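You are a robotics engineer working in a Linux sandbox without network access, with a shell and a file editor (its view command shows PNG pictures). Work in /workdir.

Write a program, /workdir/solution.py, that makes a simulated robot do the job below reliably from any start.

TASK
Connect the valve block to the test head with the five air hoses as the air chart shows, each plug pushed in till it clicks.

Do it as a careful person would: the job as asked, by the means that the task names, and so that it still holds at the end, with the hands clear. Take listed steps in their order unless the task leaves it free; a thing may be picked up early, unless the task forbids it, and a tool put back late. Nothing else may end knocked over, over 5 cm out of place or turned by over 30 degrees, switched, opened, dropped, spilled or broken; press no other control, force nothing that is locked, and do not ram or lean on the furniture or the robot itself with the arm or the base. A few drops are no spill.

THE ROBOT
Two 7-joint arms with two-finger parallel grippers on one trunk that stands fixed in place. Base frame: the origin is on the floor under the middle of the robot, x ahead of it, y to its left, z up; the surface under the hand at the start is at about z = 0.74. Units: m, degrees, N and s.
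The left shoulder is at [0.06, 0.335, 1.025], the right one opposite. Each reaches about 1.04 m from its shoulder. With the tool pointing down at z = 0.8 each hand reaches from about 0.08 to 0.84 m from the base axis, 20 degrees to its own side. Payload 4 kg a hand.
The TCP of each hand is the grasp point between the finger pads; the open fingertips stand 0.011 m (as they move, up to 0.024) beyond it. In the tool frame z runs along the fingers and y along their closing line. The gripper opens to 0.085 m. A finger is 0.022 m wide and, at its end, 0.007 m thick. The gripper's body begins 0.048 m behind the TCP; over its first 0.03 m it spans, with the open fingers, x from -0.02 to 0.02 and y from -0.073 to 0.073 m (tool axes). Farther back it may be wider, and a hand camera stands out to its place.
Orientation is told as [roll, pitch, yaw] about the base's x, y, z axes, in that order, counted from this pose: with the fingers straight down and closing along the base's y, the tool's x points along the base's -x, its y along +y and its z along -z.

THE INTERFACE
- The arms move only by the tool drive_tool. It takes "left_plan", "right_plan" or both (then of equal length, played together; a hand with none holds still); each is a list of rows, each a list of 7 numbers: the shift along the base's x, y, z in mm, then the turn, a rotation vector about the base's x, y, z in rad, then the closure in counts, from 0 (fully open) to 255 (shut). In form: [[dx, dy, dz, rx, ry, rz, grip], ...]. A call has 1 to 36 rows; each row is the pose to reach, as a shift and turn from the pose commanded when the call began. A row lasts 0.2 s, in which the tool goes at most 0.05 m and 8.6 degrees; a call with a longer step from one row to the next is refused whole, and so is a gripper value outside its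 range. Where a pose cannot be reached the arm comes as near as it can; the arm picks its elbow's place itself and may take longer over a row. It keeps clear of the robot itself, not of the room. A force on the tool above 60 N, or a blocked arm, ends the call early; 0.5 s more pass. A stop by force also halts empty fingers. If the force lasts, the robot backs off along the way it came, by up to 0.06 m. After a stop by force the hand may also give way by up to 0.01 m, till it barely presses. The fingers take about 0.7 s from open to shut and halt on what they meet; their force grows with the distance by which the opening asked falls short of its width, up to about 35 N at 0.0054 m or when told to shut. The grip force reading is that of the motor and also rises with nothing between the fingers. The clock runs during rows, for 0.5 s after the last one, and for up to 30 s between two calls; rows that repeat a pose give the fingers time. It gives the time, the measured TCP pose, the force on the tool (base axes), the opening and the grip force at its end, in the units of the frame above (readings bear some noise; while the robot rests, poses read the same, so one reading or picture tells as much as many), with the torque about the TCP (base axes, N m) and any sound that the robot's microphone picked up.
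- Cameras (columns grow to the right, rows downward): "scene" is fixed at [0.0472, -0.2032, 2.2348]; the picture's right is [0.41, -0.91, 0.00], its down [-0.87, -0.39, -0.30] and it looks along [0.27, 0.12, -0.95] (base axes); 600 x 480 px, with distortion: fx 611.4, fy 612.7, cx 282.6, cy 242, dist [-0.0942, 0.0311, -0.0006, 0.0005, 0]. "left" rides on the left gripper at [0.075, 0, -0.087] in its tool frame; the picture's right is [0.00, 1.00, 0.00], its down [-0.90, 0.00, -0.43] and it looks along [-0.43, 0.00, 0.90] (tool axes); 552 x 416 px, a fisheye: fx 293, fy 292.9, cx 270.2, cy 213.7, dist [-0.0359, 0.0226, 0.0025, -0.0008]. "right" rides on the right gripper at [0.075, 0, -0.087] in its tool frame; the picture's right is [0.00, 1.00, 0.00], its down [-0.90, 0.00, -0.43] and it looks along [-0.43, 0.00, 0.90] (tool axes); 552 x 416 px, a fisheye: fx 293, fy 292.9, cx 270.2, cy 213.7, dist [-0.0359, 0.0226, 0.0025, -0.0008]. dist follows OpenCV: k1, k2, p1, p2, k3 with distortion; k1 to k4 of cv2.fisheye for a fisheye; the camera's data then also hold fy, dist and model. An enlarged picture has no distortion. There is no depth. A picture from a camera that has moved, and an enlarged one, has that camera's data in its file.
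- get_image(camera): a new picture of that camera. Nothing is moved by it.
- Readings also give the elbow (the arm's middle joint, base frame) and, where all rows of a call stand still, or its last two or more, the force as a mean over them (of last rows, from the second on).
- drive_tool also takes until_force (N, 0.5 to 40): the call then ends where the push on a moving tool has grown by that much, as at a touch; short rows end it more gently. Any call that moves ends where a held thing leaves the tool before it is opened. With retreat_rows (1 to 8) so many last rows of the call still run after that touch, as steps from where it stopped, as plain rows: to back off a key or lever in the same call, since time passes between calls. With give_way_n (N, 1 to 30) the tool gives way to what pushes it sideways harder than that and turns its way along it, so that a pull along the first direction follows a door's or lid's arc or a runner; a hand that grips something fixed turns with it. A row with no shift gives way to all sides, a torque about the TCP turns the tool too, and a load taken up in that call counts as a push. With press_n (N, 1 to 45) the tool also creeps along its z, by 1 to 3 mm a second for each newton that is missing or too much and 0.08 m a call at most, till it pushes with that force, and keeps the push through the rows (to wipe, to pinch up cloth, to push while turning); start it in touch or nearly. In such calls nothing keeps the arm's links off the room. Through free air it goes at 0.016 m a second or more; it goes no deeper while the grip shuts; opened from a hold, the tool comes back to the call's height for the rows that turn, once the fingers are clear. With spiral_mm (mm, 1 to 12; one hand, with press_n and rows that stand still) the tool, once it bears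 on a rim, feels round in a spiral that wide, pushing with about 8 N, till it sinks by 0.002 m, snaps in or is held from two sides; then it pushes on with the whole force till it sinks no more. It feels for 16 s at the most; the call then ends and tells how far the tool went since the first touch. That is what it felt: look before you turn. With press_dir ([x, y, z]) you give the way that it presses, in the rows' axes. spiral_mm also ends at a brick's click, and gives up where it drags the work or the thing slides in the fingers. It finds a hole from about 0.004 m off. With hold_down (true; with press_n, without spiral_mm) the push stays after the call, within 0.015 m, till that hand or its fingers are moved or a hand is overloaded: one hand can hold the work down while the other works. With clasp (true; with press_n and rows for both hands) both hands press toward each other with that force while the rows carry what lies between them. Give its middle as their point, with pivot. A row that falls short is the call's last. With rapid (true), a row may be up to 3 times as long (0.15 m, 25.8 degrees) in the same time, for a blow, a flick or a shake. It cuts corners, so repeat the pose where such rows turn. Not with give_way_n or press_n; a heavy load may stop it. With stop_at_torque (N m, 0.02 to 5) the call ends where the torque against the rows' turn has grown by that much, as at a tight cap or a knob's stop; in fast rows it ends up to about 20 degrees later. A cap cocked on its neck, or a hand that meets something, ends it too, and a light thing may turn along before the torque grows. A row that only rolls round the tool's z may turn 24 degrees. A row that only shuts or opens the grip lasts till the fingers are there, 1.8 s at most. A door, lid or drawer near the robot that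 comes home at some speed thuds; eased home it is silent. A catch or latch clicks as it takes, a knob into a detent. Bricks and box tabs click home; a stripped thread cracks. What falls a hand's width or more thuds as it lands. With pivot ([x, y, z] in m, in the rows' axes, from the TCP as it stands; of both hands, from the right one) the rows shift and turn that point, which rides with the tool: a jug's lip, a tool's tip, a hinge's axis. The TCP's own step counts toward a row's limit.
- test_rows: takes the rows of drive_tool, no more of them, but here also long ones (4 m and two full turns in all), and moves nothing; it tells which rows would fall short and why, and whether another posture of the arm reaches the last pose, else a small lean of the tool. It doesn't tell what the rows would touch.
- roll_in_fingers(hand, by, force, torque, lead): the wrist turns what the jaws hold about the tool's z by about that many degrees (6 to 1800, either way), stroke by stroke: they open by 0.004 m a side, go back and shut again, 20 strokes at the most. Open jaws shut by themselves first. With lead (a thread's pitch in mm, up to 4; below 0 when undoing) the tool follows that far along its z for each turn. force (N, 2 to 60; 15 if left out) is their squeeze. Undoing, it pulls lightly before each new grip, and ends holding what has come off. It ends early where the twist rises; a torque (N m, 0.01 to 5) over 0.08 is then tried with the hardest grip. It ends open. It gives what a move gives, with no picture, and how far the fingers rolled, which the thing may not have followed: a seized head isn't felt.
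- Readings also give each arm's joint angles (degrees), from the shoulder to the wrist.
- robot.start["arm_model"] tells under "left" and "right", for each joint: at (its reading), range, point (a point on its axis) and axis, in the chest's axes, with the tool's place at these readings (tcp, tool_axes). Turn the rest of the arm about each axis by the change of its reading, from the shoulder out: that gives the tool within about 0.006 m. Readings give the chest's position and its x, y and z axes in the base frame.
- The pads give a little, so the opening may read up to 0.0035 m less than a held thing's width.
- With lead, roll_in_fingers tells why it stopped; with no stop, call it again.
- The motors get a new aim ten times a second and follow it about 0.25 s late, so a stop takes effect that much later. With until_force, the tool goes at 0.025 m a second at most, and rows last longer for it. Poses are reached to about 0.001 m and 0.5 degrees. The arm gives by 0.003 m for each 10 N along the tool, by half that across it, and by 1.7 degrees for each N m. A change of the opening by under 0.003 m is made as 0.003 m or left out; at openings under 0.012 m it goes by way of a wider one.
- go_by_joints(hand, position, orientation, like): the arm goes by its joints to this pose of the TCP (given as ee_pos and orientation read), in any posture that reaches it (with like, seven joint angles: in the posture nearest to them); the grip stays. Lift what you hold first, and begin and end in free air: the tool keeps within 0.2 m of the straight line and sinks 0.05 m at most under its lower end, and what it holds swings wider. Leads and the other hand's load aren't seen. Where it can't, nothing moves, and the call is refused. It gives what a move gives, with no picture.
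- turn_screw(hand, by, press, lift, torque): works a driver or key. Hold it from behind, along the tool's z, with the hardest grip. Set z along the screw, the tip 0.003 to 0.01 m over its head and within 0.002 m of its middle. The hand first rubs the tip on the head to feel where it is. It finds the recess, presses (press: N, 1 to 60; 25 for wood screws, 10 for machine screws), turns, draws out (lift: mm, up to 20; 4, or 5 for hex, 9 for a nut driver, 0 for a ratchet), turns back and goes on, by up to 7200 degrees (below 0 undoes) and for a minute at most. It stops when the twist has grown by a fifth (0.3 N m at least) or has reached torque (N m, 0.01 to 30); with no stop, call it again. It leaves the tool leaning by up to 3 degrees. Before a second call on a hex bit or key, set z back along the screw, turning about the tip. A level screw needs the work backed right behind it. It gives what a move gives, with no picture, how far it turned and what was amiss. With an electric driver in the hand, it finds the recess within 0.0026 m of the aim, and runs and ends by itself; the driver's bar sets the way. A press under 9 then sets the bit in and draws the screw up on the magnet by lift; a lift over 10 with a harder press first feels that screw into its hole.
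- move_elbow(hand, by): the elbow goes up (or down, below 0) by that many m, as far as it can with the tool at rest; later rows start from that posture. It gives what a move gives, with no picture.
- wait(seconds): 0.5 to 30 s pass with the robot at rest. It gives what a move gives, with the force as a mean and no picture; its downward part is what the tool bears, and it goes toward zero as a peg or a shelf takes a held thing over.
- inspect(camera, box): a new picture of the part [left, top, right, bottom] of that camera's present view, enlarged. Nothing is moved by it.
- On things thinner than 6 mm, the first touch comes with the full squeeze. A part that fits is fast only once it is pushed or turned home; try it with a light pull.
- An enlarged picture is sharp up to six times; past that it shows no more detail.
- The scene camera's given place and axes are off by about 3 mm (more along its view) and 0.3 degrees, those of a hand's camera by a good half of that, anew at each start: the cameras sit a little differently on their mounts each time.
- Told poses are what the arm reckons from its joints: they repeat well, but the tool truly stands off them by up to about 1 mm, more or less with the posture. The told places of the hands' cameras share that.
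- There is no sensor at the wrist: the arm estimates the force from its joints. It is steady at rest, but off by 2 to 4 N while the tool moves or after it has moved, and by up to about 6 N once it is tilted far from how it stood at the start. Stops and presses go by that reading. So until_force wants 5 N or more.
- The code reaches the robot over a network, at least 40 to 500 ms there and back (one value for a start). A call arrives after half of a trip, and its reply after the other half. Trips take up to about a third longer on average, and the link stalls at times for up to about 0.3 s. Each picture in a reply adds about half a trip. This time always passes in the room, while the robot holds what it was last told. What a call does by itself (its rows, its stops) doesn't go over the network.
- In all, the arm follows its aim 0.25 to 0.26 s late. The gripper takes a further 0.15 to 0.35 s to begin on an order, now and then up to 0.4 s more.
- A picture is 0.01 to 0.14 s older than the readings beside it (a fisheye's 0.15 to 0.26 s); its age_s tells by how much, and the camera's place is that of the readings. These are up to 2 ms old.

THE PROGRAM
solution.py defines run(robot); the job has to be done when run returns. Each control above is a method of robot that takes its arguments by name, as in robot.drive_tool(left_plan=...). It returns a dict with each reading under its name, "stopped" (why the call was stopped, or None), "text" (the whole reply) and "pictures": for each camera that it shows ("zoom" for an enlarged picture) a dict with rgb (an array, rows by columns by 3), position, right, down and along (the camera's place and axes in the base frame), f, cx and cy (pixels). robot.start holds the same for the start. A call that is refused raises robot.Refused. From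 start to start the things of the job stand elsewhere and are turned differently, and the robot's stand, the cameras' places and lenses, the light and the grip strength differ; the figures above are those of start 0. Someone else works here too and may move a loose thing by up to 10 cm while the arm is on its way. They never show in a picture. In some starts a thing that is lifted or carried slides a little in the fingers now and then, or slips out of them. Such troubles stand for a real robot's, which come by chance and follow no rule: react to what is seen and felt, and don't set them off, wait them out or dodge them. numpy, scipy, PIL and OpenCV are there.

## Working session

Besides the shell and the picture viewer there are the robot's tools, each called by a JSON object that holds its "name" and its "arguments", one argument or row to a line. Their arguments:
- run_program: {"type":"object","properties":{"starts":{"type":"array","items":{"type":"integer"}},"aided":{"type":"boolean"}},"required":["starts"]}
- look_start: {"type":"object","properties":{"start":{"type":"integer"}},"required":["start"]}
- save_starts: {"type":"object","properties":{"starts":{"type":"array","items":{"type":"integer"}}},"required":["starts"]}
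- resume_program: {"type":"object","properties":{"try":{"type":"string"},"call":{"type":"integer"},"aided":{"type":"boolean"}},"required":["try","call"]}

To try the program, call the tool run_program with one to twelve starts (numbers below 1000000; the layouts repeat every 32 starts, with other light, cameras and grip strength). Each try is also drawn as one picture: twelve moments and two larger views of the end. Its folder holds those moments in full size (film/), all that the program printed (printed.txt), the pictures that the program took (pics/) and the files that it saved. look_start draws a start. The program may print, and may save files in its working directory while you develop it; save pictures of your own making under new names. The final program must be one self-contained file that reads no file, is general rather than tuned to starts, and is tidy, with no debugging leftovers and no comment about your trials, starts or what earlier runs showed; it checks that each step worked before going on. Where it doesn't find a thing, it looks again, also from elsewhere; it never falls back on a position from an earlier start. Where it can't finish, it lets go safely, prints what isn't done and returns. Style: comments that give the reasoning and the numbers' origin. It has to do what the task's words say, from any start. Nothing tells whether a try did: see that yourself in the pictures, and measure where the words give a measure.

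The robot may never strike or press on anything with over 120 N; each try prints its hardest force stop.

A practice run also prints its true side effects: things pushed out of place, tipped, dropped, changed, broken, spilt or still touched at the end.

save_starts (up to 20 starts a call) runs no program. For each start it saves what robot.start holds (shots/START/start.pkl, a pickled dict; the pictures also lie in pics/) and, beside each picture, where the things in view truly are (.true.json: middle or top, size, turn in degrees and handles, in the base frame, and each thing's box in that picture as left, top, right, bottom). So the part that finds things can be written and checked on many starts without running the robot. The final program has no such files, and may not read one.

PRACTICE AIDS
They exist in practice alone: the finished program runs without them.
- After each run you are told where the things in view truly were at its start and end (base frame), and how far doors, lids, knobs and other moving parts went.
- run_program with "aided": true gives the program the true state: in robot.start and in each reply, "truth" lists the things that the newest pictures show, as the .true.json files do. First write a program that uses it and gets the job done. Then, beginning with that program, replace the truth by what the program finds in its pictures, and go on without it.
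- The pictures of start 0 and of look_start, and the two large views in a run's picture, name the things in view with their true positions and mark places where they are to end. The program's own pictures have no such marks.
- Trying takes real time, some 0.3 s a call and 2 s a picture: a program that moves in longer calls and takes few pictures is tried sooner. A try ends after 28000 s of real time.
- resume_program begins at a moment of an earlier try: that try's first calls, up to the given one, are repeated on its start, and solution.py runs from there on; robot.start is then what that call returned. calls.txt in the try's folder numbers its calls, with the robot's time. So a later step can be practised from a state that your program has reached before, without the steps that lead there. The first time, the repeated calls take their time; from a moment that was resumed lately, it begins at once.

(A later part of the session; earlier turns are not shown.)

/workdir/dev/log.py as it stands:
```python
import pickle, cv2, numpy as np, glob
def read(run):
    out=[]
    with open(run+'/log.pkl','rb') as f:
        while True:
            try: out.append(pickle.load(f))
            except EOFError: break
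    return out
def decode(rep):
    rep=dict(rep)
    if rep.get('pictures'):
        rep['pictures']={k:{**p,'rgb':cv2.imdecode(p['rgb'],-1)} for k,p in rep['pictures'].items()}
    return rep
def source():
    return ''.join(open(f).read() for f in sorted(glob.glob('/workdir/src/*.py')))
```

```bash
cd /workdir; cat src/30_map.py; cat src/35_plug.py
```

```text
# ======================================================================== the hoses on the bench

def colour_maps(rgb, bench):
    """For each hose colour, how surely (0 to 1) each pixel has it, given the bench's colour."""
    rgb = rgb / bench
    hue, chroma = hue_and_chroma(rgb, 0.12)             # hoses 0.5 to 0.8, the bench below 0.1
    # The limits lie about half way between bench and hose, so that blur doesn't widen a hose.
    limits = {"red": 0.42, "yellow": 0.38, "green": 0.28, "blue": 0.35}
    maps = {name: ramp(chroma, 0.6 * half, 1.4 * half) * ramp(hue_gap(hue, name), 32, 18)
            for name, half in limits.items()}
    maps["white"] = ramp(rgb.min(-1), 1.08, 1.3) * ramp(chroma, 0.3, 0.2)
    return {name: m.astype(np.float32) for name, m in maps.items()}


def bench_colour(rgb, usable, window):
    """The bare bench's colour at each pixel: medians over a window wider than hoses and plugs."""
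    typical = np.median(rgb[usable], 0)
    level = np.where(usable, (rgb / typical).mean(-1), 1.0)
    shrink = max(1, window // 15)
    small = np.clip(128 * level[::shrink, ::shrink], 0, 255).astype(np.uint8)
    smooth = cv2.GaussianBlur(cv2.medianBlur(small, 15).astype(np.float32), (0, 0), 1) / 128
    # Shadows must not make the lit bench beside them look white.
    return np.maximum(cv2.resize(smooth, level.shape[::-1]), 0.9)[..., None] * typical


def arc_lengths(curve):
    return np.r_[0, np.cumsum(np.linalg.norm(np.diff(curve, axis=0), axis=1))]


class Plug:
    """A plug's place: the point on its axis where it is gripped, and where its tip points."""

    def __init__(self, point, yaw, pitch=0.0, score=1.0):
        self.point, self.yaw, self.pitch, self.score = np.array(point, float), float(yaw), float(pitch), score
        self.axis = heading(yaw, pitch)

    def at(self, from_tip):
        return self.point + np.multiply.outer(GRIP_AT - np.asarray(from_tip), self.axis)


class Hose:
    """A hose on the map: its curve, and at each end of that the loose plug or None."""

    def __init__(self, colour, curve, plugs):
        self.colour, self.curve, self.plugs = colour, curve, plugs


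class BenchMap:
    """The bench from above, put together from the hand cameras' wide pictures."""

    STEP = 0.0015

    def __init__(self, views, rows, bench_z, seated, connected):
        self.z = bench_z + 0.006                        # between a hose's top and a plug's axis
        self.middle = np.mean([row.middle for row in rows.values()], 0)
        self.origin = self.middle[:2] - [0.39, 0.63]
        cells = np.indices((int(0.51 / self.STEP), int(1.26 / self.STEP))).transpose(1, 2, 0)
        self.points = self.place(cells)
        self.maps = {name: np.zeros(cells.shape[:2], np.float32) for name in COLOURS}
        self.clutter = np.zeros(cells.shape[:2], bool)
        nearest = np.full(cells.shape[:2], np.inf)
        ahead = self.points[..., 0] - self.middle[0]
        # Connected hoses slope down from the ports, so they are mapped on such a slope as well.
        slope = self.points + np.interp(-ahead, [0.04, 0.24], [PORT_HEIGHT - 0.006, 0.0])[..., None] * UP
        self.hanging = np.zeros(cells.shape[:2], bool)
        for view in views:
            free = self.clear_sight(view, rows, bench_z, seated)
            usable = view.sample(self.points, free) > 0.99
            rgb = view.sample(self.points)
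            bench = bench_colour(rgb, usable & (ahead > -0.3), int(0.06 / self.STEP))
            maps = colour_maps(rgb, bench)
            # Wide patches that aren't bench (the chart, the bin) are no hoses.
            odd = (sum(maps.values()) > 0.4) | ((rgb / np.median(bench, (0, 1))).mean(-1) > 1.35)
            disc = cv2.getStructuringElement(cv2.MORPH_ELLIPSE, (21, 21))
            wide = cv2.morphologyEx((odd & usable & (ahead > 0)).astype(np.uint8), cv2.MORPH_OPEN, disc)
            wide = cv2.dilate(wide, disc) > 0
            distance = np.linalg.norm(self.points - view.position, axis=-1)
            better = usable & (distance < nearest)
            nearest[better] = distance[better]
            self.clutter[better] = wide[better]
            for name in COLOURS:
                self.maps[name][better] = (maps[name] * ~wide)[better]
            raised = colour_maps(view.sample(slope), bench)
            hanging = sum(raised[name] for name in connected) * (view.sample(slope, free) > 0.99) > 0.5
            self.hanging[better] = (hanging & (abs(slope[..., 1] - self.middle[1]) < 0.28) & (abs(ahead + 0.15) < 0.13))[better]
        self.seen = np.isfinite(nearest)

    def place(self, cells):
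        flat = self.origin + np.asarray(cells) * self.STEP
        return np.concatenate([flat, np.full_like(flat[..., :1], self.z)], -1)

    def cell(self, points):
        cells = np.rint((np.asarray(points)[..., :2] - self.origin) / self.STEP).astype(int)
        return tuple(np.moveaxis(np.clip(cells, 0, np.array(self.clutter.shape) - 1), -1, 0))

    def clear_sight(self, view, rows, bench_z, seated):
        """The pixels that aren't taken by the open fingers, the fixtures or seated plugs."""
        height, width = view.rgb.shape[:2]
        v, u = np.indices((height, width))
        free = (np.hypot(u - view.centre[0], v - view.centre[1]) < 280) & (v > 1) & (u > 1) & (u < width - 2)
        aside, below = abs(u - view.centre[0]), v - view.centre[1]
        free &= (below < 24) | ((aside < 72) & (below < 125)) | (aside > 145 + 1.3 * (below - 24))
        free = free.astype(np.uint8)
        low, high = PORT_HEIGHT - COUPLER_RADIUS, PORT_HEIGHT + COUPLER_RADIUS
        for hand, row in rows.items():
            boxes = [(0.0, near, far, half, 0.0, top) for near, far, half, top in row.boxes]
            boxes += [((2 - port) * PORT_PITCH, -0.036 if (hand, port) in seated else 0.0, COUPLER_LENGTH,
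                       COUPLER_RADIUS, low, high) for port in range(5)]
            for aside, near, far, half, foot, top in boxes:
                corners = [row.middle + a * row.inward + b * row.leftward + (bench_z + c - row.middle[2]) * UP
                           for a in (near - 0.002, far) for b in aside + np.linspace(-half, half, 7)
                           for c in (foot, top)]
                cv2.fillConvexPoly(free, cv2.convexHull(np.rint(view.project(corners)).astype(np.int32)), 0)
        return free.astype(np.float32)

    def others(self, colour):
        return np.max([m for name, m in self.maps.items() if name != colour], 0)

    def plug_candidates(self, colour):
        """Places where this colour has a sleeve's shape: a wide end on a thin line."""
        own = self.maps[colour]
        others = np.max([m for name, m in self.maps.items() if name not in (colour, "white")], 0)
        # A sleeve fills more of a 14 mm square than a hose does; try only the fullest places.
        mass = cv2.blur(own, (9, 9))
        cells = np.argwhere((mass > 0.4) & (mass > 0.8 * ndimage.maximum_filter(mass, 13)))
        cells = cells[np.argsort(-mass[tuple(cells.T)])[:1500]]
        points, yaws = self.place(cells), np.radians(np.arange(0, 360, 7.5))

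        def mean(image, start, end, inner, outer, sides=(-1, 1)):
            along, across = np.meshgrid(GRIP_AT - np.arange(start, end, 0.003), np.outer(sides, [inner, outer]))
            shifts = np.multiply.outer(np.exp(1j * yaws), (along + 1j * across).ravel())
            return image[self.cell(points[:, None, None, :2] + np.stack([shifts.real, shifts.imag], -1))].mean(-1)

        score = (np.minimum(*[mean(own, HEX_END + 0.002, SLEEVE_END, 0.004, 0.006, [side]) for side in (-1, 1)])
                 - 0.6 * mean(own, HEX_END, PLUG_END, 0.011, 0.014)
                 - 0.6 * mean(own, PLUG_END + 0.002, PLUG_END + 0.016, 0.0055, 0.008)
                 + 0.4 * mean(np.maximum(own, 0.5 * others), PLUG_END, PLUG_END + 0.025, 0.0, 0.001) - 0.4)
        # Ahead of the sleeve the colour ends; but steel may shine white.
        if colour == "white":
            score -= 0.5 * mean(own, 0.0, NIPPLE_END, 0.0045, 0.007) + 0.3 * mean(own, -0.012, -0.002, 0.0, 0.002)
        else:
            score -= 0.5 * mean(own, 0.007, HEX_END - 0.002, 0.002, 0.006)
        plugs = []
        for i in np.argsort(-score.max(1, initial=-1)):
            if score[i].max() < 0.15 or len(plugs) == 5:
                break
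            if all(np.linalg.norm((points[i] - plug.point)[:2]) > 0.018 for plug in plugs):
                plugs.append(Plug(points[i] + 0.002 * UP, yaws[score[i].argmax()], score=score[i].max()))
        return plugs

    def trace(self, colour, port=None):
        """The hose of this colour with those of its loose plugs that show; None if it isn't seen.

        It is the cheapest path over its own colour from plug to plug. Other hoses and unseen
        cells may hide it, so they cost less than bare bench. If one end sits in a port, the curve
        ends there.
        """
        own = self.maps[colour]
        support = np.maximum(cv2.GaussianBlur(own, (0, 0), 1.0), 0.3 * np.maximum(self.others(colour), ~self.seen))
        cost = 1 / (0.02 + support[::2, ::2] ** 2)
        index = np.arange(cost.size).reshape(cost.shape)
        pairs = [(index[:, 1:], index[:, :-1], 1.0), (index[1:], index[:-1], 1.0),
                 (index[1:, 1:], index[:-1, :-1], 1.414), (index[1:, :-1], index[:-1, 1:], 1.414)]
        a, b = (np.concatenate([pair[k].ravel() for pair in pairs]) for k in (0, 1))
        length = np.concatenate([np.full(pair[0].size, pair[2]) for pair in pairs])
        graph = sparse.csr_matrix((length * (cost.flat[a] + cost.flat[b]) / 2, (a, b)), (cost.size,) * 2)

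        def node(point):
            return index[tuple(c // 2 for c in self.cell(point))]

        def curve_to(end, before):
            nodes = [end]
            while before[nodes[-1]] >= 0:
                nodes.append(before[nodes[-1]])
            curve = self.place(2 * np.column_stack(np.unravel_index(nodes[::-1], cost.shape)))
            return np.vstack([curve[:1], ndimage.gaussian_filter1d(curve, 2, axis=0, mode="nearest")[1:-1], curve[-1:]])

        def leaves(plug, curve):
            return ramp(-unit(curve[min(8, len(curve) - 1)] - curve[0]) @ plug.axis, 0.0, 0.7)

        def far_ends(costs):
            """Some places on the colour, the farthest that it leads to first."""
            reached = np.flatnonzero((costs < 700) & (own[::2, ::2].ravel() > 0.6))
            return reached[np.argsort(-costs[reached])][::max(1, len(reached) // 12)]

        def paths_from(start):
            return csgraph.dijkstra(graph, False, start, True, limit=1500)

        plugs = self.plug_candidates(colour)
        starts = [(node(plug.at(PLUG_END)), plug, plugs[k + 1:]) for k, plug in enumerate(plugs)]
        if port is not None:
            # Seen from the robot's side, the raised hose behind a seated plug lies over this cell.
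            starts = [(node(port - [0.02, 0, 0]), None, plugs)]
        elif not plugs or plugs[0].score < 0.6:
            parts, _ = ndimage.label(own[::2, ::2] > 0.6, np.ones((3, 3)))
            if parts.any():
                inside = np.flatnonzero(parts == 1 + np.bincount(parts.ravel())[1:].argmax())[0]
                starts.append((far_ends(paths_from(inside)[0])[0], None, []))
        best, best_score = None, 0.0
        for start, plug, partners in starts:
            costs, before = paths_from(start)
            for end, other in [(node(p.at(PLUG_END)), p) for p in partners] + [(e, None) for e in far_ends(costs)]:
                curve = curve_to(end, before)
                if len(curve) < 15:
                    continue
                excess = abs(arc_lengths(curve)[-1] - HOSE_LENGTH)
                gaps = np.mean(support[self.cell(curve)] < 0.2) * len(curve) * 2 * self.STEP
                score = 0.5 - (10 if port is None else 4) * gaps + (plug.score * leaves(plug, curve) if plug else 0)
                if other is None:
                    score -= excess
                else:
                    score += other.score * leaves(other, curve[::-1]) - 10 * max(excess - (0.025 if plug else 0.06), 0)
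                if score > best_score:
                    best, best_score = Hose(colour, curve, [plug, other]), score
        return best if best is None or port is None else Hose(colour, best.curve[::-1], best.plugs[::-1])

    def lies_under(self, lower, upper):
        """Whether the first hose's colour gives way to the second's where their curves meet."""
        def with_plugs(hose):
            return np.vstack([hose.curve] + [p.at(np.arange(HEX_END, PLUG_END, 0.003)) for p in hose.plugs if p])

        a, b = with_plugs(lower), with_plugs(upper)
        gaps = np.linalg.norm(a[:, None, :2] - b[:, :2], axis=-1)
        if gaps.min() > 0.0035:
            return False
        hidden = 1 - self.maps[lower.colour][self.cell(a[gaps.min(1) < 0.008])]
        whole = 1 - self.maps[upper.colour][self.cell(b[gaps.min(0) < 0.008])]
        return hidden.sum() > whole.sum() + 0.5


# ======================================================================== a plug from close by

def paint(view, colour):
    """How strongly each pixel has this colour. It mixes linearly, so its edges lie true."""
    rgb = cv2.GaussianBlur(view.rgb, (0, 0), 1.5) / view.balance
    hue, chroma = hue_and_chroma(rgb, 0.0001)
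    strength = chroma * rgb.max(-1)
    if colour == "white":
        # The root lifts the white sleeve's dim sides above their shadow.
        return (10 * np.sqrt(np.maximum(rgb.min(-1) - strength, 0.75 * np.median(rgb)))).astype(np.float32)
    return (strength * ramp(hue_gap(hue, colour), 45, 20)).astype(np.float32)


def plug_points(pose, shape):
    """Points given as (from the tip, leftward, up) on a plug with pose (x, y, z, yaw, pitch)."""
    yaw, pitch = pose[3:]
    axes = np.array([-heading(yaw, pitch), heading(yaw + np.pi / 2), heading(yaw, pitch + np.pi / 2)])
    return pose[:3] + (shape - [GRIP_AT, 0, 0]) @ axes


def sleeve_outline(view, pose, colour):
    """Points of the sleeve (plug frame) on its outline in this picture, and the outward normals."""
    turn = np.linspace(0, 2 * np.pi, 40, endpoint=False)
    shape = np.vstack([np.column_stack([np.full(40, s), r * np.cos(turn), r * np.sin(turn)]) for s, r in
                       ((HEX_END, 0.007), (HEX_END + 0.001, SLEEVE_RADIUS), (SLEEVE_END, SLEEVE_RADIUS),
                        (PLUG_END, TAPER_RADIUS))])
    pixels = view.project(plug_points(pose, shape))
    ring = cv2.convexHull(pixels.astype(np.float32), returnPoints=False).ravel()
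    ring = np.r_[ring, ring[0]]
    run = arc_lengths(pixels[ring])
    at = (np.arange(100) + 0.5) / 100 * run[-1]
    points = np.column_stack([np.interp(at, run, shape[ring, k]) for k in range(3)])
    normals = unit(np.diff(pixels[ring], axis=0))[np.searchsorted(run, at) - 1] @ [[0, -1], [1, 0]]
    normals *= np.sign(np.sum(normals * (view.project(plug_points(pose, points)) - pixels.mean(0))))
    # The colour goes on where the hose leaves the sleeve, and white goes on in the steel hex.
    keep = (points[:, 0] < SLEEVE_END + 0.001) | (abs(points[:, 1]) > HOSE_RADIUS + 0.0003)
    if colour == "white":
        keep &= points[:, 0] > HEX_END + 0.002
    return points[keep], normals[keep]


def fit_plug(views, colour, guess, spread, search):
    """Fits the sleeve's outline to enlarged pictures; the score is the share that lies on edges.

    spread tells how far (x, y, z, yaw, pitch) may be off the guess; search lists rough offsets to try.
    """
    images = [paint(view, colour) for view in views]
    start = np.r_[guess.point, guess.yaw, guess.pitch]
    scales = [view.focal[0] / np.linalg.norm(guess.point - view.position) for view in views]

    def across(k, pose, outline, steps):
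        pixels = views[k].project(plug_points(pose, outline[0]))
        lines = (pixels[:, None] + scales[k] * steps[:, None] * outline[1][:, None]).astype(np.float32)
        return pixels, cv2.remap(images[k], lines[..., 0], lines[..., 1], cv2.INTER_LINEAR, None, cv2.BORDER_REPLICATE)

    outline = sleeve_outline(views[-1], start, colour)
    steps = np.array([-0.003, -0.0015, 0.0015, 0.003])
    pose = max((start + offset for offset in search),
               key=lambda p: (across(-1, p, outline, steps)[1] @ [1, 1, -1, -1]).sum())
    for reach in (0.003, 0.002, 0.001, 0.001):
        steps, edges, total = np.arange(-reach, reach, 0.0001), [], 0
        for k, view in enumerate(views):
            outline = sleeve_outline(view, pose, colour)
            pixels, profiles = across(k, pose, outline, steps)
            fall = -ndimage.gaussian_filter1d(profiles, 2, order=1, mode="nearest")
            # A true edge loses a good part of the sleeve's colour within half a millimetre.
            contrast = np.median(across(k, pose, outline, np.array([-0.003, 0.003]))[1] @ [1, -1])
            found = fall.max(1) > max(0.02 * contrast, 0.4)
            # The sleeve's facets make edges too: take the outermost of the strong ones.
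            strong = (fall > 0.5 * fall.max(1, keepdims=True)) & (fall == ndimage.maximum_filter1d(fall, 5))
            last = np.where(strong, steps, -1).max(1, keepdims=True)
            offsets = np.array([peak_at(line, steps) for line in (fall * (steps > last - 0.00025))[found]]).reshape(-1, 1)
            edges.append((outline[0][found], outline[1][found], pixels[found] + scales[k] * offsets * outline[1][found]))
            total += len(found)

        def misses(p):
            return np.concatenate([np.sum((view.project(plug_points(p, points)) - pixels) * normals, 1) / scale
                                   for view, scale, (points, normals, pixels) in zip(views, scales, edges)])

        # Edge errors of 0.15 mm are usual, but neighbouring points share theirs; stray edges count less.
        pose = optimize.least_squares(lambda p: np.r_[np.arcsinh(misses(p) / 0.0003), (p - start) / spread], pose,
                                      x_scale=spread).x
    return Plug(pose[:3], *pose[3:], score=np.sum(abs(misses(pose)) < 0.0004) / total)


def grid(*ranges):
    return np.stack(np.meshgrid(*ranges, indexing="ij"), -1).reshape(-1, len(ranges))


def fit_lying_plug(views, colour, guess):
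    """A plug on the bench, or on a hose there, up to 12 mm and 15 degrees off the guess."""
    shifts = np.arange(-0.012, 0.0121, 0.002)
    return fit_plug(views, colour, guess, np.array([0.01, 0.01, 0.0003, 0.3, 0.01]),
                    grid(shifts, shifts, [0.0], np.radians([-15, -7.5, 0, 7.5, 15]), [0.0]))


def fit_seated_plug(view, colour, guess):
    """A plug in a port: it may stand out by up to its nipple's length, and has 2 degrees of play."""
    search = np.outer(np.arange(-NIPPLE_END, 0.002, 0.001), [*guess.axis, 0.0, 0.0])
    return fit_plug([view], colour, guess, np.array([0.01, 0.001, 0.0002, 0.04, 0.01]), search)


def fit_held_plug(view, colour, guess):
    """A plug between the pads, seen from behind with its nipple in front of a coupler.

    The sleeve's width tells its distance, and then its length from rear rim to tip tells its tilt,
    to about a degree. The score is the contrast of the faintest of these three edges.
    """
    def ring(from_tip, radius, degrees):
        """Points on both sides of the plug at these angles from its top, and the outward directions."""
        from_tip, radius, turn = (np.tile(v, 2) for v in np.broadcast_arrays(from_tip, radius, np.radians(degrees)))
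        outward = np.column_stack([0 * turn, np.sin(turn) * np.repeat([1, -1], len(turn) // 2), np.cos(turn)])
        return radius[:, None] * outward + np.outer(from_tip - GRIP_AT, [1, 0, 0]), outward

    rgb = cv2.GaussianBlur(view.rgb, (0, 0), 1.2) / view.balance
    taper = np.array([0, 0, 0, 0, 1, 2, 3]) / 6
    # Each image falls outward: the colour against the bench, the sleeve's dark flanks against the
    # pads, the steel against the brass. The twelve-sided sleeve looks 0.2 mm slimmer than a round one.
    edges = [(colour_maps(rgb, np.median(rgb[:len(rgb) // 6], (0, 1)))[colour] / 2,
              *ring(PLUG_END - taper * (PLUG_END - SLEEVE_END), TAPER_RADIUS + taper * (SLEEVE_RADIUS - TAPER_RADIUS),
                    [135, 127, 120, 110, 110, 110, 110])),
             (-np.log(rgb.mean(-1) + 10), *ring(np.linspace(0.027, 0.039, 7), SLEEVE_RADIUS - 0.0002, 90)),
             (-brassiness(rgb), *ring(CHAMFER, NIPPLE_RADIUS, np.linspace(5, 75, 7)))]
    # A pose is counted in these steps: along the plug, aside, away from the camera, yaw and pitch.
    steps = np.zeros((5, 5))
    steps[:3, :3] = 0.0005 * heading(guess.yaw), 0.0005 * heading(guess.yaw + np.pi / 2), 0.002 * unit(guess.point - view.position)
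    steps[3:, 3:] = np.diag(np.radians([0.5, 1.5]))

    def poses(offsets):
        return np.r_[guess.point, guess.yaw, guess.pitch] + offsets @ steps

    def contrasts(offsets, reach):
        places, (yaw, pitch) = poses(offsets)[:, None, :3], poses(offsets)[:, 3:].T
        axes = np.transpose([-heading(yaw, pitch), heading(yaw + np.pi / 2, 0 * yaw), heading(yaw, pitch + np.pi / 2)], (2, 0, 1))
        sides = [[view.sample(places + (points + side * outward) @ axes, image.astype(np.float32)) for side in (-reach, reach)]
                 for image, points, outward in edges]
        return np.array([np.tanh((inner - outer) / 0.6).mean(1) for inner, outer in sides])

    def best_of(offsets, reach):
        return offsets[(contrasts(offsets, reach).sum(0) - 0.003 * np.sum((offsets / [8, 1, 1.5, 3, 8]) ** 2, 1)).argmax()]

    best = best_of(grid(np.arange(-20, 21), [-1, 0, 1], np.arange(-2, 5), [0], np.arange(-12, 25)), 0.0006)
    for size in (0.5, 0.5, 0.25, 0.25, 0.125):
        best = best_of(best + size * grid(*[np.arange(-2, 3)] * 5), 0.0003)
    pose = poses(best)
    return Plug(pose[:3], *pose[3:], score=contrasts(best[None], 0.0003).min())
```

```bash
cd /workdir; cat dev/replay.py dev/brief.py dev/show.py t24.py t17.py; ls runs | tail -30; cat runs/021_start35/notes.txt | cut -c1-200 | head -80
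```

```text
import sys,glob,os,pickle; sys.path.insert(0,'/workdir/dev'); sys.path.insert(0,'/workdir')
from log import *
from mont import mont
def note(*a,**k): pass
def true_hold(*a): return ''
exec(source())
np.set_printoptions(precision=3,suppress=True,linewidth=200)
class Replay:
    class Refused(Exception): pass
    def __init__(s,L): s.L=L; s.i=0; s.start=decode(L[0][2])
    def __getattr__(s,name):
        def g(**kw):
            s.i+=1; n,_,r,_=s.L[s.i]; assert n==name,(s.i,n,name); return decode(r)
        return g
CHART={'red':{'left':0,'right':1},'yellow':{'left':1,'right':3},'blue':{'left':2,'right':0},'white':{'left':3,'right':4},'green':{'left':4,'right':2}}
class Past:
    def __init__(s,d):
        s.d=d; s.L=read(d); r=Replay(s.L); s.job=job=Job(r); c=d+'/setup.pkl'
        if os.path.exists(c):
            job.arms.mount,job.arms.balance,rows=pickle.load(open(c,'rb'))
            job.rows={h:Row(m,y) for h,(m,y) in rows.items()}; job.rows['left'].boxes=VALVE_BLOCK; job.rows['right'].boxes=TEST_HEAD
            job.middle=np.mean([row.middle for row in job.rows.values()],0); job.floor={h:row.middle[2]-PORT_HEIGHT for h,row in job.rows.items()}
        else:
            job.rise(); job.unwind(); job.calibrate(); job.measure_ports(job.find_fixtures())
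            pickle.dump((job.arms.mount,job.arms.balance,{h:(w.middle,w.yaw) for h,w in job.rows.items()}),open(c,'wb'))
        job.chart=CHART
        s.surveys=[int(f[-7:-4]) for f in sorted(glob.glob(d+'/map_*.png'))]
    def view(s,i):
        n,kw,r,_=s.L[i]; return s.job.arms.view(kw['camera'],list(decode(r)['pictures'].values())[0])
    def seated(s,i):
        out=set()
        for l in s.L[max(0,i-2):i+1]:
            for t in l[2].get('truth',[]):
                if t['name'].endswith('plug'):
                    c=t['name'].split()[0]
                    for h in HANDS:
                        if np.linalg.norm(s.job.port(c,h)-[0.01,0,0]-t['centre'])<0.008: out.add((h,CHART[c][h]))
        return out
    def layout(s,i=None):
        i=i or s.surveys[0]; job=s.job; job.seated=s.seated(i)
        idx=[i-1,i]
        while s.L[idx[0]-2][0]=='get_image' and s.L[idx[0]-3][0]=='get_image': idx=[idx[0]-3,idx[0]-2]+idx
        connected=[c for c in COLOURS if c not in dict(job.missing())]
        return Layout(BenchMap([s.view(k) for k in idx],job.rows,job.middle[2]-PORT_HEIGHT,job.seated,connected),job.rows,CHART,job.seated)
RUNS={k:'runs/017_start%d'%k for k in (0,2,12,13,14,15,16,17,18,19)}
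RUNS.update({k:'runs/015_start%d'%k for k in range(6,12)}); RUNS.update({k:'runs/014_start%d'%k for k in (3,4,5)})
PAL={'red':(0,0,255),'yellow':(0,220,255),'green':(0,200,0),'blue':(255,120,0),'white':(255,255,255)}
def render(Y,txt=''):
    M=Y.bench; im=np.zeros(M.seen.shape+(3,),np.float32); im[M.seen]=70; im[M.clutter]=(90,0,90)
    for c in COLOURS: im=im*(1-M.maps[c][...,None])+M.maps[c][...,None]*np.array(PAL[c])
    return im.astype(np.uint8)
def px(Y,p): c=Y.bench.cell(p); return (int(c[1]),int(c[0]))
def finish(im,txt):
    im=im[::-1,::-1][35:290,50:-50].copy(); cv2.putText(im,txt,(5,20),0,0.6,(255,255,0),1); return im
import sys,re
for d in sys.argv[1:]:
    T=open(d+'/notes.txt').read().splitlines()
    n=lambda k:sum(k in l for l in T)
    print('==',d,'rounds',n(' round '),'holds',n(' hold '),'presses',n(' press '))
    for k,l in enumerate(T):
        w=l.split()
        if w[1]=='PRINT' and 'cpu' not in l and 'All five' not in l or w[1] in('unwind','FAULT','fault'): print('  ',l[:150])
        if w[1]=='press' and '] 0 ' in l: print('  ',l[:150])
        if w[1]=='hold':
            m=re.search(r'\] (\S+) (\S+) \[.*tilt (\S+)',l)
            if m and (abs(float(m[1])-float(m[3]))>2.5 or float(m[2])<0.2 or abs(float(m[3]))>6): print('  ',l[:150])
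import sys; sys.path.insert(0,'/workdir/dev')
from log import *
L=read(sys.argv[1]); a=int(sys.argv[2]) if len(sys.argv)>2 else 0; b=int(sys.argv[3]) if len(sys.argv)>3 else len(L)
J='-j' in sys.argv
for i,(n,kw,r,tag) in list(enumerate(L))[a:b]:
    if n in('get_image','inspect'): print(i,n,kw,tag); continue
    k={x:(len(v) if 'plan' in x else v) for x,v in kw.items()}
    print(i,n,k,tag,r.get('time'),'STOP' if r.get('stopped') else '',r.get('stopped') or '',r.get('heard',''),r.get('refused',''),{x:v for x,v in r.items() if not x.startswith(('left_','right_','chest','time','text','pictures','stopped','truth','heard','arm_model','refused'))} or '')
    for h in ('left','right'):
        if h+'_ee_pos' in r and (n=='start' or h+'_plan' in kw or kw.get('hand')==h): print('     ',h[0],r[h+'_ee_pos'],r[h+'_orientation'],'F',r[h+'_force'],'w',r[h+'_width'],r[h+'_joint angles'] if J else '')
import sys; sys.path.insert(0,'dev')
from log import *
ims=[]
for a in sys.argv[1:]:
    d,i=a.split(':'); L=read('runs/'+d); r=decode(L[int(i)][2]); p=list(r['pictures'].values())[0]
    im=cv2.resize(p['rgb'][:330,:,::-1],None,fx=1.6,fy=1.6); cv2.putText(im,a,(5,20),0,0.7,(0,255,255),2); ims.append(im)
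while len(ims)%2: ims.append(ims[0]*0)
cv2.imwrite('view/m.png',np.vstack([np.hstack(ims[k:k+2]) for k in range(0,len(ims),2)]))
exec(open('dev/replay.py').read())
import time
ims=[]
jobs=[('runs/'+a.split(':')[0],int(a.split(':')[1])) if ':' in a else (RUNS[int(a)],None) for a in sys.argv[1:]] or [(RUNS[k],None) for k in sorted(RUNS)]
for d,i in jobs:
    P=Past(d); Y=P.layout(i); im=render(Y); t=time.time()
    s=Y.best_shift(defaultdict(list)); T=Y.troubles(Y.costs); n=Y.next_hose(Counter())
    txt='%s T%.2f %s next %s'%(d.split('start')[1],T.min(),''.join(Y.loose[k][0] for k in Y.orders[T.argmin()]),n)
    if s:
        txt+=' gain %.2f'%s.gain
        pts=np.array([px(Y,Y.on_bench(z)) for z in s.outcome]); cv2.polylines(im,[pts],False,PAL[s.colour],1)
        for e in (0,-1): cv2.circle(im,tuple(map(int,pts[e])),6,PAL[s.colour],1)
        cv2.arrowedLine(im,px(Y,s.grip.point),px(Y,s.grip.point+s.move),(255,0,255),2)
    print('%.1fs'%(time.time()-t),end=' '); ims.append(finish(im,txt))
mont(ims,3,'view/a.png',0.8)
015_start9
016_start10
017_start0
017_start12
017_start13
017_start14
017_start15
017_start16
017_start17
017_start18
017_start19
017_start2
018_start10
018_start14
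018_start7
018_start9
019_start15
019_start17
019_start18
019_start6
020_start0
020_start11
020_start12
020_start13
020_start16
020_start19
021_start34
021_start35
021_start36
021_start37
[17] round green 1.7 shift white right g1.41 at [ 0.446 -0.323] yaw -93 by [-0.02   0.098] turn 0 o17
[28] round green 0.0146 None
[38] hold green left [ 11.3   0.1 -17.7] 3.38 0.44094044 [ 10.6   0.1 -17. ] tilt 3 yaw 90.0
[40] press green left [14.3  0.7 -1.2] [-0.4  4.   0.5] 1 d from two [ 10.2  -0.2 -16.9] tilt 3 yaw 90.0
[45] hold green right [ 11.4   0.7 -18.4] 0.375 0.37727097 [ 10.3   0.1 -16.5] tilt 0 yaw 90.0
[47] press green right [14.5 -0.7 -1. ] [0.1 1.  0.2] 1 d from two [ 10.2  -0.3 -17. ] tilt 0 yaw 90.0
[52] round yellow 0.0145 None
[61] FAULT drop yellow left
[64] PRINT Trying again: the yellow plug slipped out of the left hand
[72] round white 1.24 shift yellow left g1.16 at [0.356 0.122] yaw 33 by [0.04  0.045] turn 12 o17
[83] round red 1.14 shift yellow right g1.00 at [0.317 0.049] yaw -84 by [0.015 0.013] turn -4 o17
[94] round red 1.67 shift yellow right g1.24 at [ 0.309 -0.056] yaw -70 by [0.057 0.02 ] turn -12 o17
[105] round red 1.38 shift yellow right g0.83 at [ 0.38  -0.162] yaw 300 by [ 0.   -0.18] turn 36 o24
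[116] round white 1.75 shift yellow left g1.15 at [0.451 0.067] yaw 53 by [-0.048  0.036] turn 0 o17
[127] round blue 0.0621 None
[137] hold blue left [ 11.7   0.1 -18.8] 0.75 0.41388837 [ 10.5   0.6 -17.6] tilt 0 yaw 91.0
[139] press blue left [14.9  0.6 -1.7] [-0.5  1.2  0.2] 1 d from two [ 10.2  -0.1 -17.4] tilt 0 yaw 90.0
[144] hold blue right [ 11.5   0.5 -18.3] 0 0.37094373 [ 10.2  -0.3 -17.2] tilt 0 yaw 90.0
[146] press blue right [14.3 -0.6 -0.6] [ 0.3  0.5 -0.1] 1 d from two [ 10.4  -0.3 -17.2] tilt 0 yaw 90.0
[151] round yellow 0.0621 None
[161] hold yellow left [ 10.4  -0.3 -17.2] 1.12 0.42171553 [ 10.    0.2 -16.9] tilt 2 yaw -95.0
[163] press yellow left [13.8  0.6 -0.1] [-0.1  1.6  0.3] 1 d from two [ 10.1   0.  -17.4] tilt 2 yaw -89.0
[167] FAULT drop yellow right
[170] PRINT Trying again: the yellow plug slipped out of the right hand
[175] round red 1.17 shift yellow right g0.58 at [ 0.458 -0.228] yaw -41 by [-0.006 -0.06 ] turn -12 o17
[186] round yellow 0.0484 None
[194] hold yellow right [ 10.8   0.4 -16.3] 3.75 0.4105347 [ 10.1   0.2 -15.6] tilt 3 yaw 2.0
[196] press yellow right [13.6 -0.7 -0.3] [0.1 4.1 0.1] 1 d from two [ 10.5  -0.2 -15.6] tilt 3 yaw 145.0
[201] round red 0.0383 None
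[211] hold red left [ 12.4  -0.1 -18.5] 4.5 0.41604653 [ 10.4   0.1 -17.1] tilt 3 yaw 90.0
[213] press red left [14.6  0.7 -1.7] [0.  4.9 0.2] 1 d from two [ 11.1  -0.1 -17.2] tilt 4 yaw 90.0
[218] hold red right [ 11.7   0.4 -18.6] 0.375 0.4085734 [ 10.7  -0.2 -17. ] tilt 0 yaw 90.0
[220] press red right [14.4 -0.5 -1. ] [ 0.2  1.1 -0.2] 1 d from two [ 10.5  -0.5 -17.3] tilt 0 yaw 90.0
[225] round white 0 None
[235] hold white left [ 18.9  -0.  -18.8] 6 0.046367418 [ 13.5   0.  -11. ] tilt 55 yaw 91.0
[237] press white left [21.6  2.4 16.7] [-1.8  4.7 -1.3] 0 d from two [ 12.6   0.5 -10.9] tilt 58 yaw 88.0
[238] press white left [22.8  0.8 18.2] [-2.2  3.  -0.9] 0  [ 12.7  -0.1 -11.8] tilt 58 yaw 88.0
[239] press white left [23.  -0.3 19.8] [-2.5  0.  -1.2] 0  [ 12.8  -0.1 -11.3] tilt 56 yaw 88.0
[240] press white left [23.1 -1.  16.9] [-2.6  5.6 -1.2] 0  [ 11.9   0.6 -10.5] tilt 60 yaw 88.0
[241] press white left [23.  -1.2 15.5] [-2.2  8.7 -1.3] 0  [ 11.5  -0.1 -10.3] tilt 62 yaw 89.0
[242] press white left [23.7 -0.8 17.4] [ 0.4  5.5 -1.3] 0  [ 11.4   0.5 -10.9] tilt 62 yaw 91.0
[243] press white left [23.4 -2.8 17.6] [-5.5  5.  -1.4] 0  [11.6  0.3 -9.9] tilt 61 yaw 86.0
[247] hold white left [ 17.4  -0.2 -17.6] 8.06 0.05388867 [ 11.1   0.3 -11.1] tilt 62 yaw 91.0
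[249] press white left [23.3  8.7 17.2] [-2.6  5.7 -2.9] 0 d from two [ 11.8  -0.3 -10.8] tilt 61 yaw 88.0
[250] press white left [24.4  7.6 16.4] [-3.2  4.6 -2.3] 0  [ 10.8   0.6 -10.7] tilt 62 yaw 88.0
[251] press white left [24.5  8.3 17.7] [-3.   1.6 -2.5] 0  [ 11.1  -0.1 -10.8] tilt 61 yaw 87.0
[252] press white left [24.   7.7 15.3] [-3.   6.9 -2.9] 0  [ 10.8   0.5 -10.5] tilt 61 yaw 88.0
[253] press white left [23.2  7.1 14.8] [-3.1  9.8 -2.9] 0  [ 11.    0.1 -10. ] tilt 62 yaw 88.0
[254] press white left [23.9  6.8 15.4] [-0.3  6.6 -2.7] 0  [ 11.    0.4 -10.4] tilt 62 yaw 91.0
[255] press white left [24.   5.1 15.4] [-6.2  6.3 -2.9] 0  [ 10.8  -0.1 -10.3] tilt 61 yaw 85.0
[259] hold white left [ 16.9   0.1 -17. ] 7.31 0.054603778 [ 10.6  -0.1 -10.2] tilt 61 yaw 90.0
[261] press white left [22.5 -9.  13.4] [ 0.2  1.1 -0.4] 0  [ 10.2   0.7 -10.3] tilt 61 yaw 91.0
[262] press white left [23.1 -9.6 14.4] [ 0.  -0.3 -0.2] 0  [ 10.7   0.2 -10.8] tilt 61 yaw 91.0
[263] press white left [22.5 -9.6 15.3] [ 0.1 -3.2 -0.1] 0  [ 10.6   0.3 -10.5] tilt 61 yaw 91.0
[264] press white left [23.2 -9.8 13. ] [ 0.1  2.6 -0.1] 0  [ 11.3   0.5 -10.5] tilt 61 yaw 91.0
[265] press white left [23.2 -9.7 12.3] [0.  4.6 0. ] 0  [ 11.    0.4 -10.6] tilt 62 yaw 90.0
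[266] press white left [23.6 -8.6 13.3] [ 3.2  1.8 -0.2] 0  [ 11.    0.4 -10.5] tilt 62 yaw 94.0
[267] press white left [ 22.6 -10.8  13.5] [-2.6  1.6 -0.3] 0  [ 11.    0.4 -10.6] tilt 62 yaw 88.0
[270] PRINT Trying again: the white plug didn't click in
[277] round white 0 None
[287] hold white left [ 10.1  -0.  -13. ] 16.3 0.22930205 [  9.7  -0.3 -12.6] tilt 17 yaw 87.0
[289] press white left [ 9.5  0.7 -0.4] [-0.3 13.6  0. ] 0 d from two [  9.9  -0.2 -12.7] tilt 17 yaw 89.0
[290] press white left [11.   0.5  0. ] [-0.4 12.5  0.4] 0  [  9.4  -0.  -12.8] tilt 16 yaw 89.0
[291] press white left [11.2  0.4  1.3] [-0.5  9.7  0.2] 0  [  9.1   0.  -13. ] tilt 14 yaw 89.0
[292] press white left [14.1  0.3  0.3] [-0.4 14.5  0.5] 1  [  9.3   0.1 -12.9] tilt 15 yaw 90.0
[299] hold white right [ 11.4   0.4 -17. ] -12.9 0.54612476 [  9.9  -0.  -15. ] tilt -14 yaw 90.0
[301] press white right [15.3 -0.7 -1.3] [ -0.3 -12.9   0.2] 1 d from two [ 10.   -0.4 -14.7] tilt -14 yaw 90.0
[303] FAULT gone white right
[310] FAULT proud red left
[316] fault failed stopped in row 5 (left hand): the force on the tool changed by as much as was asked; the commanded pose now lies on the row's line, as far along as the tool got
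[320] seat red left [-13.1   2.6   0.1] 0.25
[321] seat red right [ 0.8 -0.4  0.2] 0.923
[322] seat yellow left [1.  0.1 0.1] 0.956
[323] seat yellow right [0.9 0.2 0.2] 0.956
[324] seat green left [1.1 0.8 0.2] 0.934
[325] seat green right [ 0.8 -0.5  0.3] 0.901
[326] seat blue left [0.7 0.5 0.3] 0.934
[327] seat blue right [ 0.8 -0.2  0.1] 0.913
[328] seat white left [0.1 0.5 0.1] 0.939
[329] seat white right [0. 0. 0.] 0
```

```bash
cd /workdir; for r in 34 36 37; do echo == $r; grep -v " hold \| press \| seat " runs/021_start$r/notes.txt | cut -c1-150 | head -40; done; ls runs/021_start37 | head -50
```

```text
== 34
[0] unwind right [31.5, 25.1, 58.1, 85.0, -21.3, 81.7, -152.7]
[19] round green 1.79 shift white right g0.98 at [ 0.635 -0.445] yaw 278 by [0.008 0.059] turn 0 o24
[30] round yellow 0.726 shift white right g0.11 at [ 0.644 -0.385] yaw 278 by [-0.089  0.046] turn -20 o24
[54] round green 0.707 shift white right g0.50 at [ 0.644 -0.386] yaw 278 by [-0.04  -0.005] turn 8 o24
[65] round green 0.0787 None
[89] round red 0.0316 None
[105] FAULT drop red right
[108] PRINT Trying again: the red plug slipped out of the right hand
[116] round blue 2.21 shift red right g1.87 at [ 0.413 -0.127] yaw -67 by [-0.061  0.079] turn -20 o17
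[121] PRINT Trying again: stopped in row 4 (right hand): the force on the tool changed by as much as was asked; the commanded pose now lies on the row
[131] round blue 2.06 shift red right g0.68 at [ 0.437 -0.161] yaw -39 by [-0.021  0.056] turn 12 o17
[134] PRINT Trying again: stopped in row 6 (right hand): the force on the tool changed by as much as was asked; the commanded pose now lies on the row
[142] round blue 2.06 shift red right g0.57 at [ 0.518 -0.201] yaw -21 by [-0.038  0.046] turn 12 o17
[145] PRINT Trying again: stopped in row 6 (right hand): the force on the tool changed by as much as was asked; the commanded pose now lies on the row
[153] round blue 2.05 shift red right g1.36 at [ 0.497 -0.19 ] yaw -26 by [-0.015  0.099] turn -20 o17
[164] round red 0.336 shift red right g-0.41 at [ 0.388 -0.043] yaw -66 by [0.002 0.02 ] turn 4 o17
[179] round white 0 None
[188] FAULT drop white left
[191] PRINT Trying again: the white plug slipped out of the left hand
[199] round blue 0.782 shift white left g0.53 at [ 0.473 -0.1  ] yaw 114 by [0.073 0.032] turn 0 o17
[216] round blue 2.46 shift white right g1.46 at [ 0.541 -0.115] yaw -63 by [ 0.04  -0.006] turn -8 o17
[227] round blue 2.44 shift white right g1.04 at [ 0.556 -0.136] yaw -65 by [-0.054 -0.025] turn -12 o17
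[238] round blue 2.47 shift white left g1.38 at [ 0.475 -0.067] yaw 104 by [ 0.037 -0.014] turn 8 o17
[249] round blue 2.43 shift white right g1.07 at [ 0.527 -0.136] yaw -69 by [0.056 0.022] turn 12 o17
[266] round blue 2.48 shift white left g0.75 at [ 0.509 -0.07 ] yaw 125 by [ 0.06 -0.  ] turn 0 o17
[277] round blue 2.45 shift white left g0.63 at [ 0.508 -0.094] yaw 121 by [ 0.01  -0.017] turn 4 o17
[288] round blue 2.44 shift white right g0.53 at [ 0.544 -0.172] yaw -61 by [-0.084  0.086] turn -24 o17
[312] round None 2.45 shift white left g0.54 at [ 0.517 -0.115] yaw 122 by [ 0.018 -0.009] turn -4 o17
[329] round None 2.47 shift white right g0.20 at [ 0.531 -0.133] yaw -63 by [0.036 0.018] turn 0 o17
[346] round None 2.48 shift white left g0.16 at [ 0.518 -0.091] yaw 125 by [ 0.06 -0.  ] turn -12 o17
[363] round None 2.48 shift white left g-0.21 at [ 0.514 -0.094] yaw 123 by [0.034 0.022] turn -8 o17
[380] round None 2.44 shift white left g-0.07 at [ 0.507 -0.064] yaw 128 by [-0.011 -0.038] turn 0 o17
[391] round None 2.37 shift white left g-0.04 at [ 0.489 -0.082] yaw 114 by [ 0.02  -0.004] turn 0 o17
[402] round None 2.38 shift white left g-0.33 at [ 0.513 -0.115] yaw 124 by [ 0.02 -0.  ] turn -4 o17
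[413] round None 2.36 shift white left g-0.84 at [ 0.496 -0.076] yaw 117 by [-0.009 -0.018] turn -4 o17
[424] round None 2.38 shift white left g-0.52 at [ 0.494 -0.106] yaw 118 by [ 0.02  -0.002] turn 4 o17
[435] round None 2.35 shift white left g-0.85 at [ 0.491 -0.082] yaw 117 by [ 0.02  -0.003] turn -4 o17
[446] round None 2.34 shift white left g-0.96 at [ 0.517 -0.118] yaw 126 by [0.02 0.  ] turn -4 o17
[457] round None 2.35 shift white left g-1.19 at [0.527 0.031] yaw 21 by [-0.082  0.057] turn -20 o17
[460] PRINT Trying again: stopped in row 7 (left hand): the force on the tool changed by as much as was asked; the commanded pose now lies on the row'
== 36
[17] round green 1.66 shift yellow right g0.77 at [ 0.632 -0.426] yaw 270 by [-0.03   0.052] turn 0 o24
[28] round green 0.0225 None
[52] round yellow 0.0105 None
[76] round blue 0.0361 None
[100] round red 0.0103 None
[116] FAULT drop red right
[119] PRINT Trying again: the red plug slipped out of the right hand
[124] round white 1.16 shift red right g0.36 at [ 0.535 -0.224] yaw -34 by [-0.074 -0.029] turn -16 o17
[129] PRINT Trying again: stopped in row 3 (right hand): the force on the tool changed by as much as was asked; the commanded pose now lies on the row
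[136] round white 1.15 shift red right g0.26 at [ 0.512 -0.219] yaw -39 by [-0.058 -0.017] turn -12 o17
[141] PRINT Trying again: stopped in row 3 (right hand): the force on the tool changed by as much as was asked; the commanded pose now lies on the row
[148] round white 1.47 shift red right g1.01 at [ 0.556 -0.258] yaw 188 by [-0.055 -0.023] turn 0 o24
[152] PRINT Trying again: stopped in row 5 (right hand): the force on the tool changed by as much as was asked; the commanded pose now lies on the row
[158] round white 1.15 shift red right g-0.60 at [ 0.482 -0.21 ] yaw -36 by [-0.038 -0.013] turn -8 o17
[188] round None 1.15 shift red right g-0.76 at [ 0.491 -0.217] yaw -36 by [-0.035 -0.049] turn -12 o17
[191] PRINT Trying again: stopped in row 7 (right hand): the force on the tool changed by as much as was asked; the commanded pose now lies on the row
[196] round None 1.15 shift red right g0.22 at [ 0.542 -0.263] yaw 315 by [-0.042 -0.042] turn 12 o24
[199] PRINT Trying again: stopped in row 5 (right hand): the force on the tool changed by as much as was asked; the commanded pose now lies on the row
[204] round None 1.15 shift red right g-0.65 at [ 0.512 -0.243] yaw -45 by [-0.043 -0.042] turn -12 o17
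[209] PRINT Trying again: stopped in row 4 (right hand): the force on the tool changed by as much as was asked; the commanded pose now lies on the row
[216] round None 1.15 shift red right g-0.71 at [ 0.44  -0.147] yaw -61 by [-0.088  0.157] turn -36 o17
[219] PRINT Trying again: stopped in row 6 (right hand): the force on the tool changed by as much as was asked; the commanded pose now lies on the row
[224] round None 1.15 shift red right g-0.42 at [ 0.454 -0.168] yaw -53 by [-0.108  0.144] turn -36 o17
[227] PRINT Trying again: stopped in row 7 (right hand): the force on the tool changed by as much as was asked; the commanded pose now lies on the row
[232] round None 1.15 shift red right g-0.77 at [ 0.454 -0.168] yaw -54 by [-0.106  0.146] turn -36 o17
[235] PRINT Trying again: stopped in row 7 (right hand): the force on the tool changed by as much as was asked; the commanded pose now lies on the row
[240] round None 1.15 shift red right g-0.81 at [ 0.472 -0.192] yaw -62 by [-0.018 -0.036] turn -8 o17
[243] PRINT Trying again: stopped in row 6 (right hand): the force on the tool changed by as much as was asked; the commanded pose now lies on the row
[248] round None 1.15 shift red right g-0.92 at [ 0.457 -0.171] yaw -53 by [-0.109  0.143] turn -36 o17
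[251] PRINT Trying again: stopped in row 7 (right hand): the force on the tool changed by as much as was asked; the commanded pose now lies on the row
[256] round None 1.15 shift red right g-0.79 at [ 0.416 -0.084] yaw -71 by [ 0.134 -0.04 ] turn 0 o17
[259] PRINT Trying again: stopped in row 6 (right hand): the force on the tool changed by as much as was asked; the commanded pose now lies on the row
[264] round None 1.15 shift red right g-0.94 at [ 0.415 -0.081] yaw -74 by [ 0.133 -0.045] turn 0 o17
[267] PRINT Trying again: stopped in row 7 (right hand): the force on the tool changed by as much as was asked; the commanded pose now lies on the row
[272] round None 1.15 shift red right g-1.41 at [ 0.512 -0.246] yaw -51 by [-0.08  -0.006] turn 16 o17
[277] PRINT Trying again: stopped in row 3 (right hand): the force on the tool changed by as much as was asked; the commanded pose now lies on the row
[284] round None 1.15 shift red right g-1.34 at [ 0.444 -0.141] yaw -66 by [-0.081  0.183] turn -40 o17
[287] PRINT Trying again: stopped in row 6 (right hand): the force on the tool changed by as much as was asked; the commanded pose now lies on the row
[292] round None 1.15 shift red right g-1.65 at [ 0.512 -0.246] yaw -52 by [-0.08  -0.004] turn 16 o17
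[297] PRINT Trying again: stopped in row 3 (right hand): the force on the tool changed by as much as was asked; the commanded pose now lies on the row
== 37
[17] round green 1.21 shift yellow right g0.32 at [ 0.4   -0.223] yaw -106 by [-0.057 -0.019] turn -12 o17
[28] round green 0.823 shift green left g0.02 at [0.378 0.29 ] yaw 98 by [ 0.061 -0.079] turn 0 o24
[52] round white 0.0214 None
[76] round yellow 0.0213 None
[100] round blue 0.0186 None
[124] round red 0 None
[133] FAULT drop red left
[136] PRINT Trying again: the red plug slipped out of the left hand
[144] round red 0 None
[160] FAULT drop red right
[163] PRINT Trying again: the red plug slipped out of the right hand
[168] round None 1.15 shift red right g0.77 at [ 0.443 -0.214] yaw 315 by [-0.098 -0.017] turn 20 o24
[171] PRINT Trying again: stopped in row 7 (right hand): the force on the tool changed by as much as was asked; the commanded pose now lies on the row
[176] round None 1.15 shift red right g-0.18 at [ 0.393 -0.16 ] yaw -54 by [-0.02  -0.057] turn -12 o17
[179] PRINT Trying again: stopped in row 7 (right hand): the force on the tool changed by as much as was asked; the commanded pose now lies on the row
[184] round None 1.15 shift red right g-0.49 at [ 0.341 -0.085] yaw -66 by [-0.088  0.109] turn -28 o17
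[187] PRINT Trying again: stopped in row 6 (right hand): the force on the tool changed by as much as was asked; the commanded pose now lies on the row
[192] round None 1.15 shift red right g-0.50 at [ 0.34  -0.079] yaw -67 by [ 0.137 -0.029] turn -28 o17
[195] PRINT Trying again: stopped in row 6 (right hand): the force on the tool changed by as much as was asked; the commanded pose now lies on the row
[200] round None 1.15 shift red right g-0.80 at [ 0.377 -0.136] yaw -53 by [ 0.055 -0.023] turn -12 o17
[203] PRINT Trying again: stopped in row 7 (right hand): the force on the tool changed by as much as was asked; the commanded pose now lies on the row
[208] round None 1.15 shift red right g-0.57 at [ 0.419 -0.196] yaw -52 by [-0.063 -0.049] turn -16 o17
[213] PRINT Trying again: stopped in row 4 (right hand): the force on the tool changed by as much as was asked; the commanded pose now lies on the row
[220] round None 1.15 shift red right g-0.72 at [ 0.356 -0.103] yaw -56 by [ 0.076 -0.065] turn -20 o17
[223] PRINT Trying again: stopped in row 7 (right hand): the force on the tool changed by as much as was asked; the commanded pose now lies on the row
[228] round None 1.15 shift red right g-0.86 at [ 0.342 -0.076] yaw -69 by [-0.08   0.205] turn -44 o17
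[231] PRINT Trying again: stopped in row 6 (right hand): the force on the tool changed by as much as was asked; the commanded pose now lies on the row
[236] round None 1.15 shift red right g-1.06 at [ 0.343 -0.076] yaw -69 by [-0.08   0.205] turn -44 o17
[239] PRINT Trying again: stopped in row 5 (right hand): the force on the tool changed by as much as was asked; the commanded pose now lies on the row
[244] round None 1.15 shift red right g-1.12 at [ 0.357 -0.106] yaw -57 by [ 0.075 -0.066] turn -20 o17
[247] PRINT Trying again: stopped in row 6 (right hand): the force on the tool changed by as much as was asked; the commanded pose now lies on the row
[252] round None 1.15 shift red right g-1.03 at [ 0.423 -0.202] yaw -51 by [-0.017 -0.058] turn -12 o17
[257] PRINT Trying again: stopped in row 4 (right hand): the force on the tool changed by as much as was asked; the commanded pose now lies on the row
[264] round None 1.15 shift red right g-1.29 at [ 0.324 -0.037] yaw -64 by [ 0.138 -0.022] turn -28 o17
[267] PRINT Trying again: stopped in row 6 (right hand): the force on the tool changed by as much as was asked; the commanded pose now lies on the row
[272] round None 1.15 shift red right g-1.35 at [ 0.36  -0.106] yaw -56 by [-0.111  0.166] turn -40 o17
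[275] PRINT Trying again: stopped in row 7 (right hand): the force on the tool changed by as much as was asked; the commanded pose now lies on the row
[280] round None 1.15 shift red right g-1.88 at [ 0.426 -0.205] yaw -53 by [-0.018 -0.057] turn -12 o17
[285] PRINT Trying again: stopped in row 4 (right hand): the force on the tool changed by as much as was asked; the commanded pose now lies on the row
[292] round None 1.15 shift red right g-1.90 at [ 0.339 -0.056] yaw -56 by [-0.058  0.17 ] turn 36 o17
calls.txt
chains_017.pkl
chains_028.pkl
chains_052.pkl
chains_076.pkl
chains_100.pkl
chains_124.pkl
chains_144.pkl
chains_168.pkl
chains_176.pkl
chains_184.pkl
chains_192.pkl
chains_200.pkl
chains_208.pkl
chains_220.pkl
chains_228.pkl
chains_236.pkl
chains_244.pkl
chains_252.pkl
chains_264.pkl
chains_272.pkl
chains_280.pkl
chains_292.pkl
chains_300.pkl
chains_308.pkl
chains_316.pkl
chains_324.pkl
chains_332.pkl
chains_344.pkl
chains_352.pkl
chains_360.pkl
chains_372.pkl
chains_380.pkl
chains_388.pkl
chains_396.pkl
chains_408.pkl
chains_420.pkl
chains_428.pkl
chains_436.pkl
chains_444.pkl
film
film.png
log.pkl
map_017.png
map_028.png
map_052.png
map_076.png
map_100.png
map_124.png
map_144.png
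```

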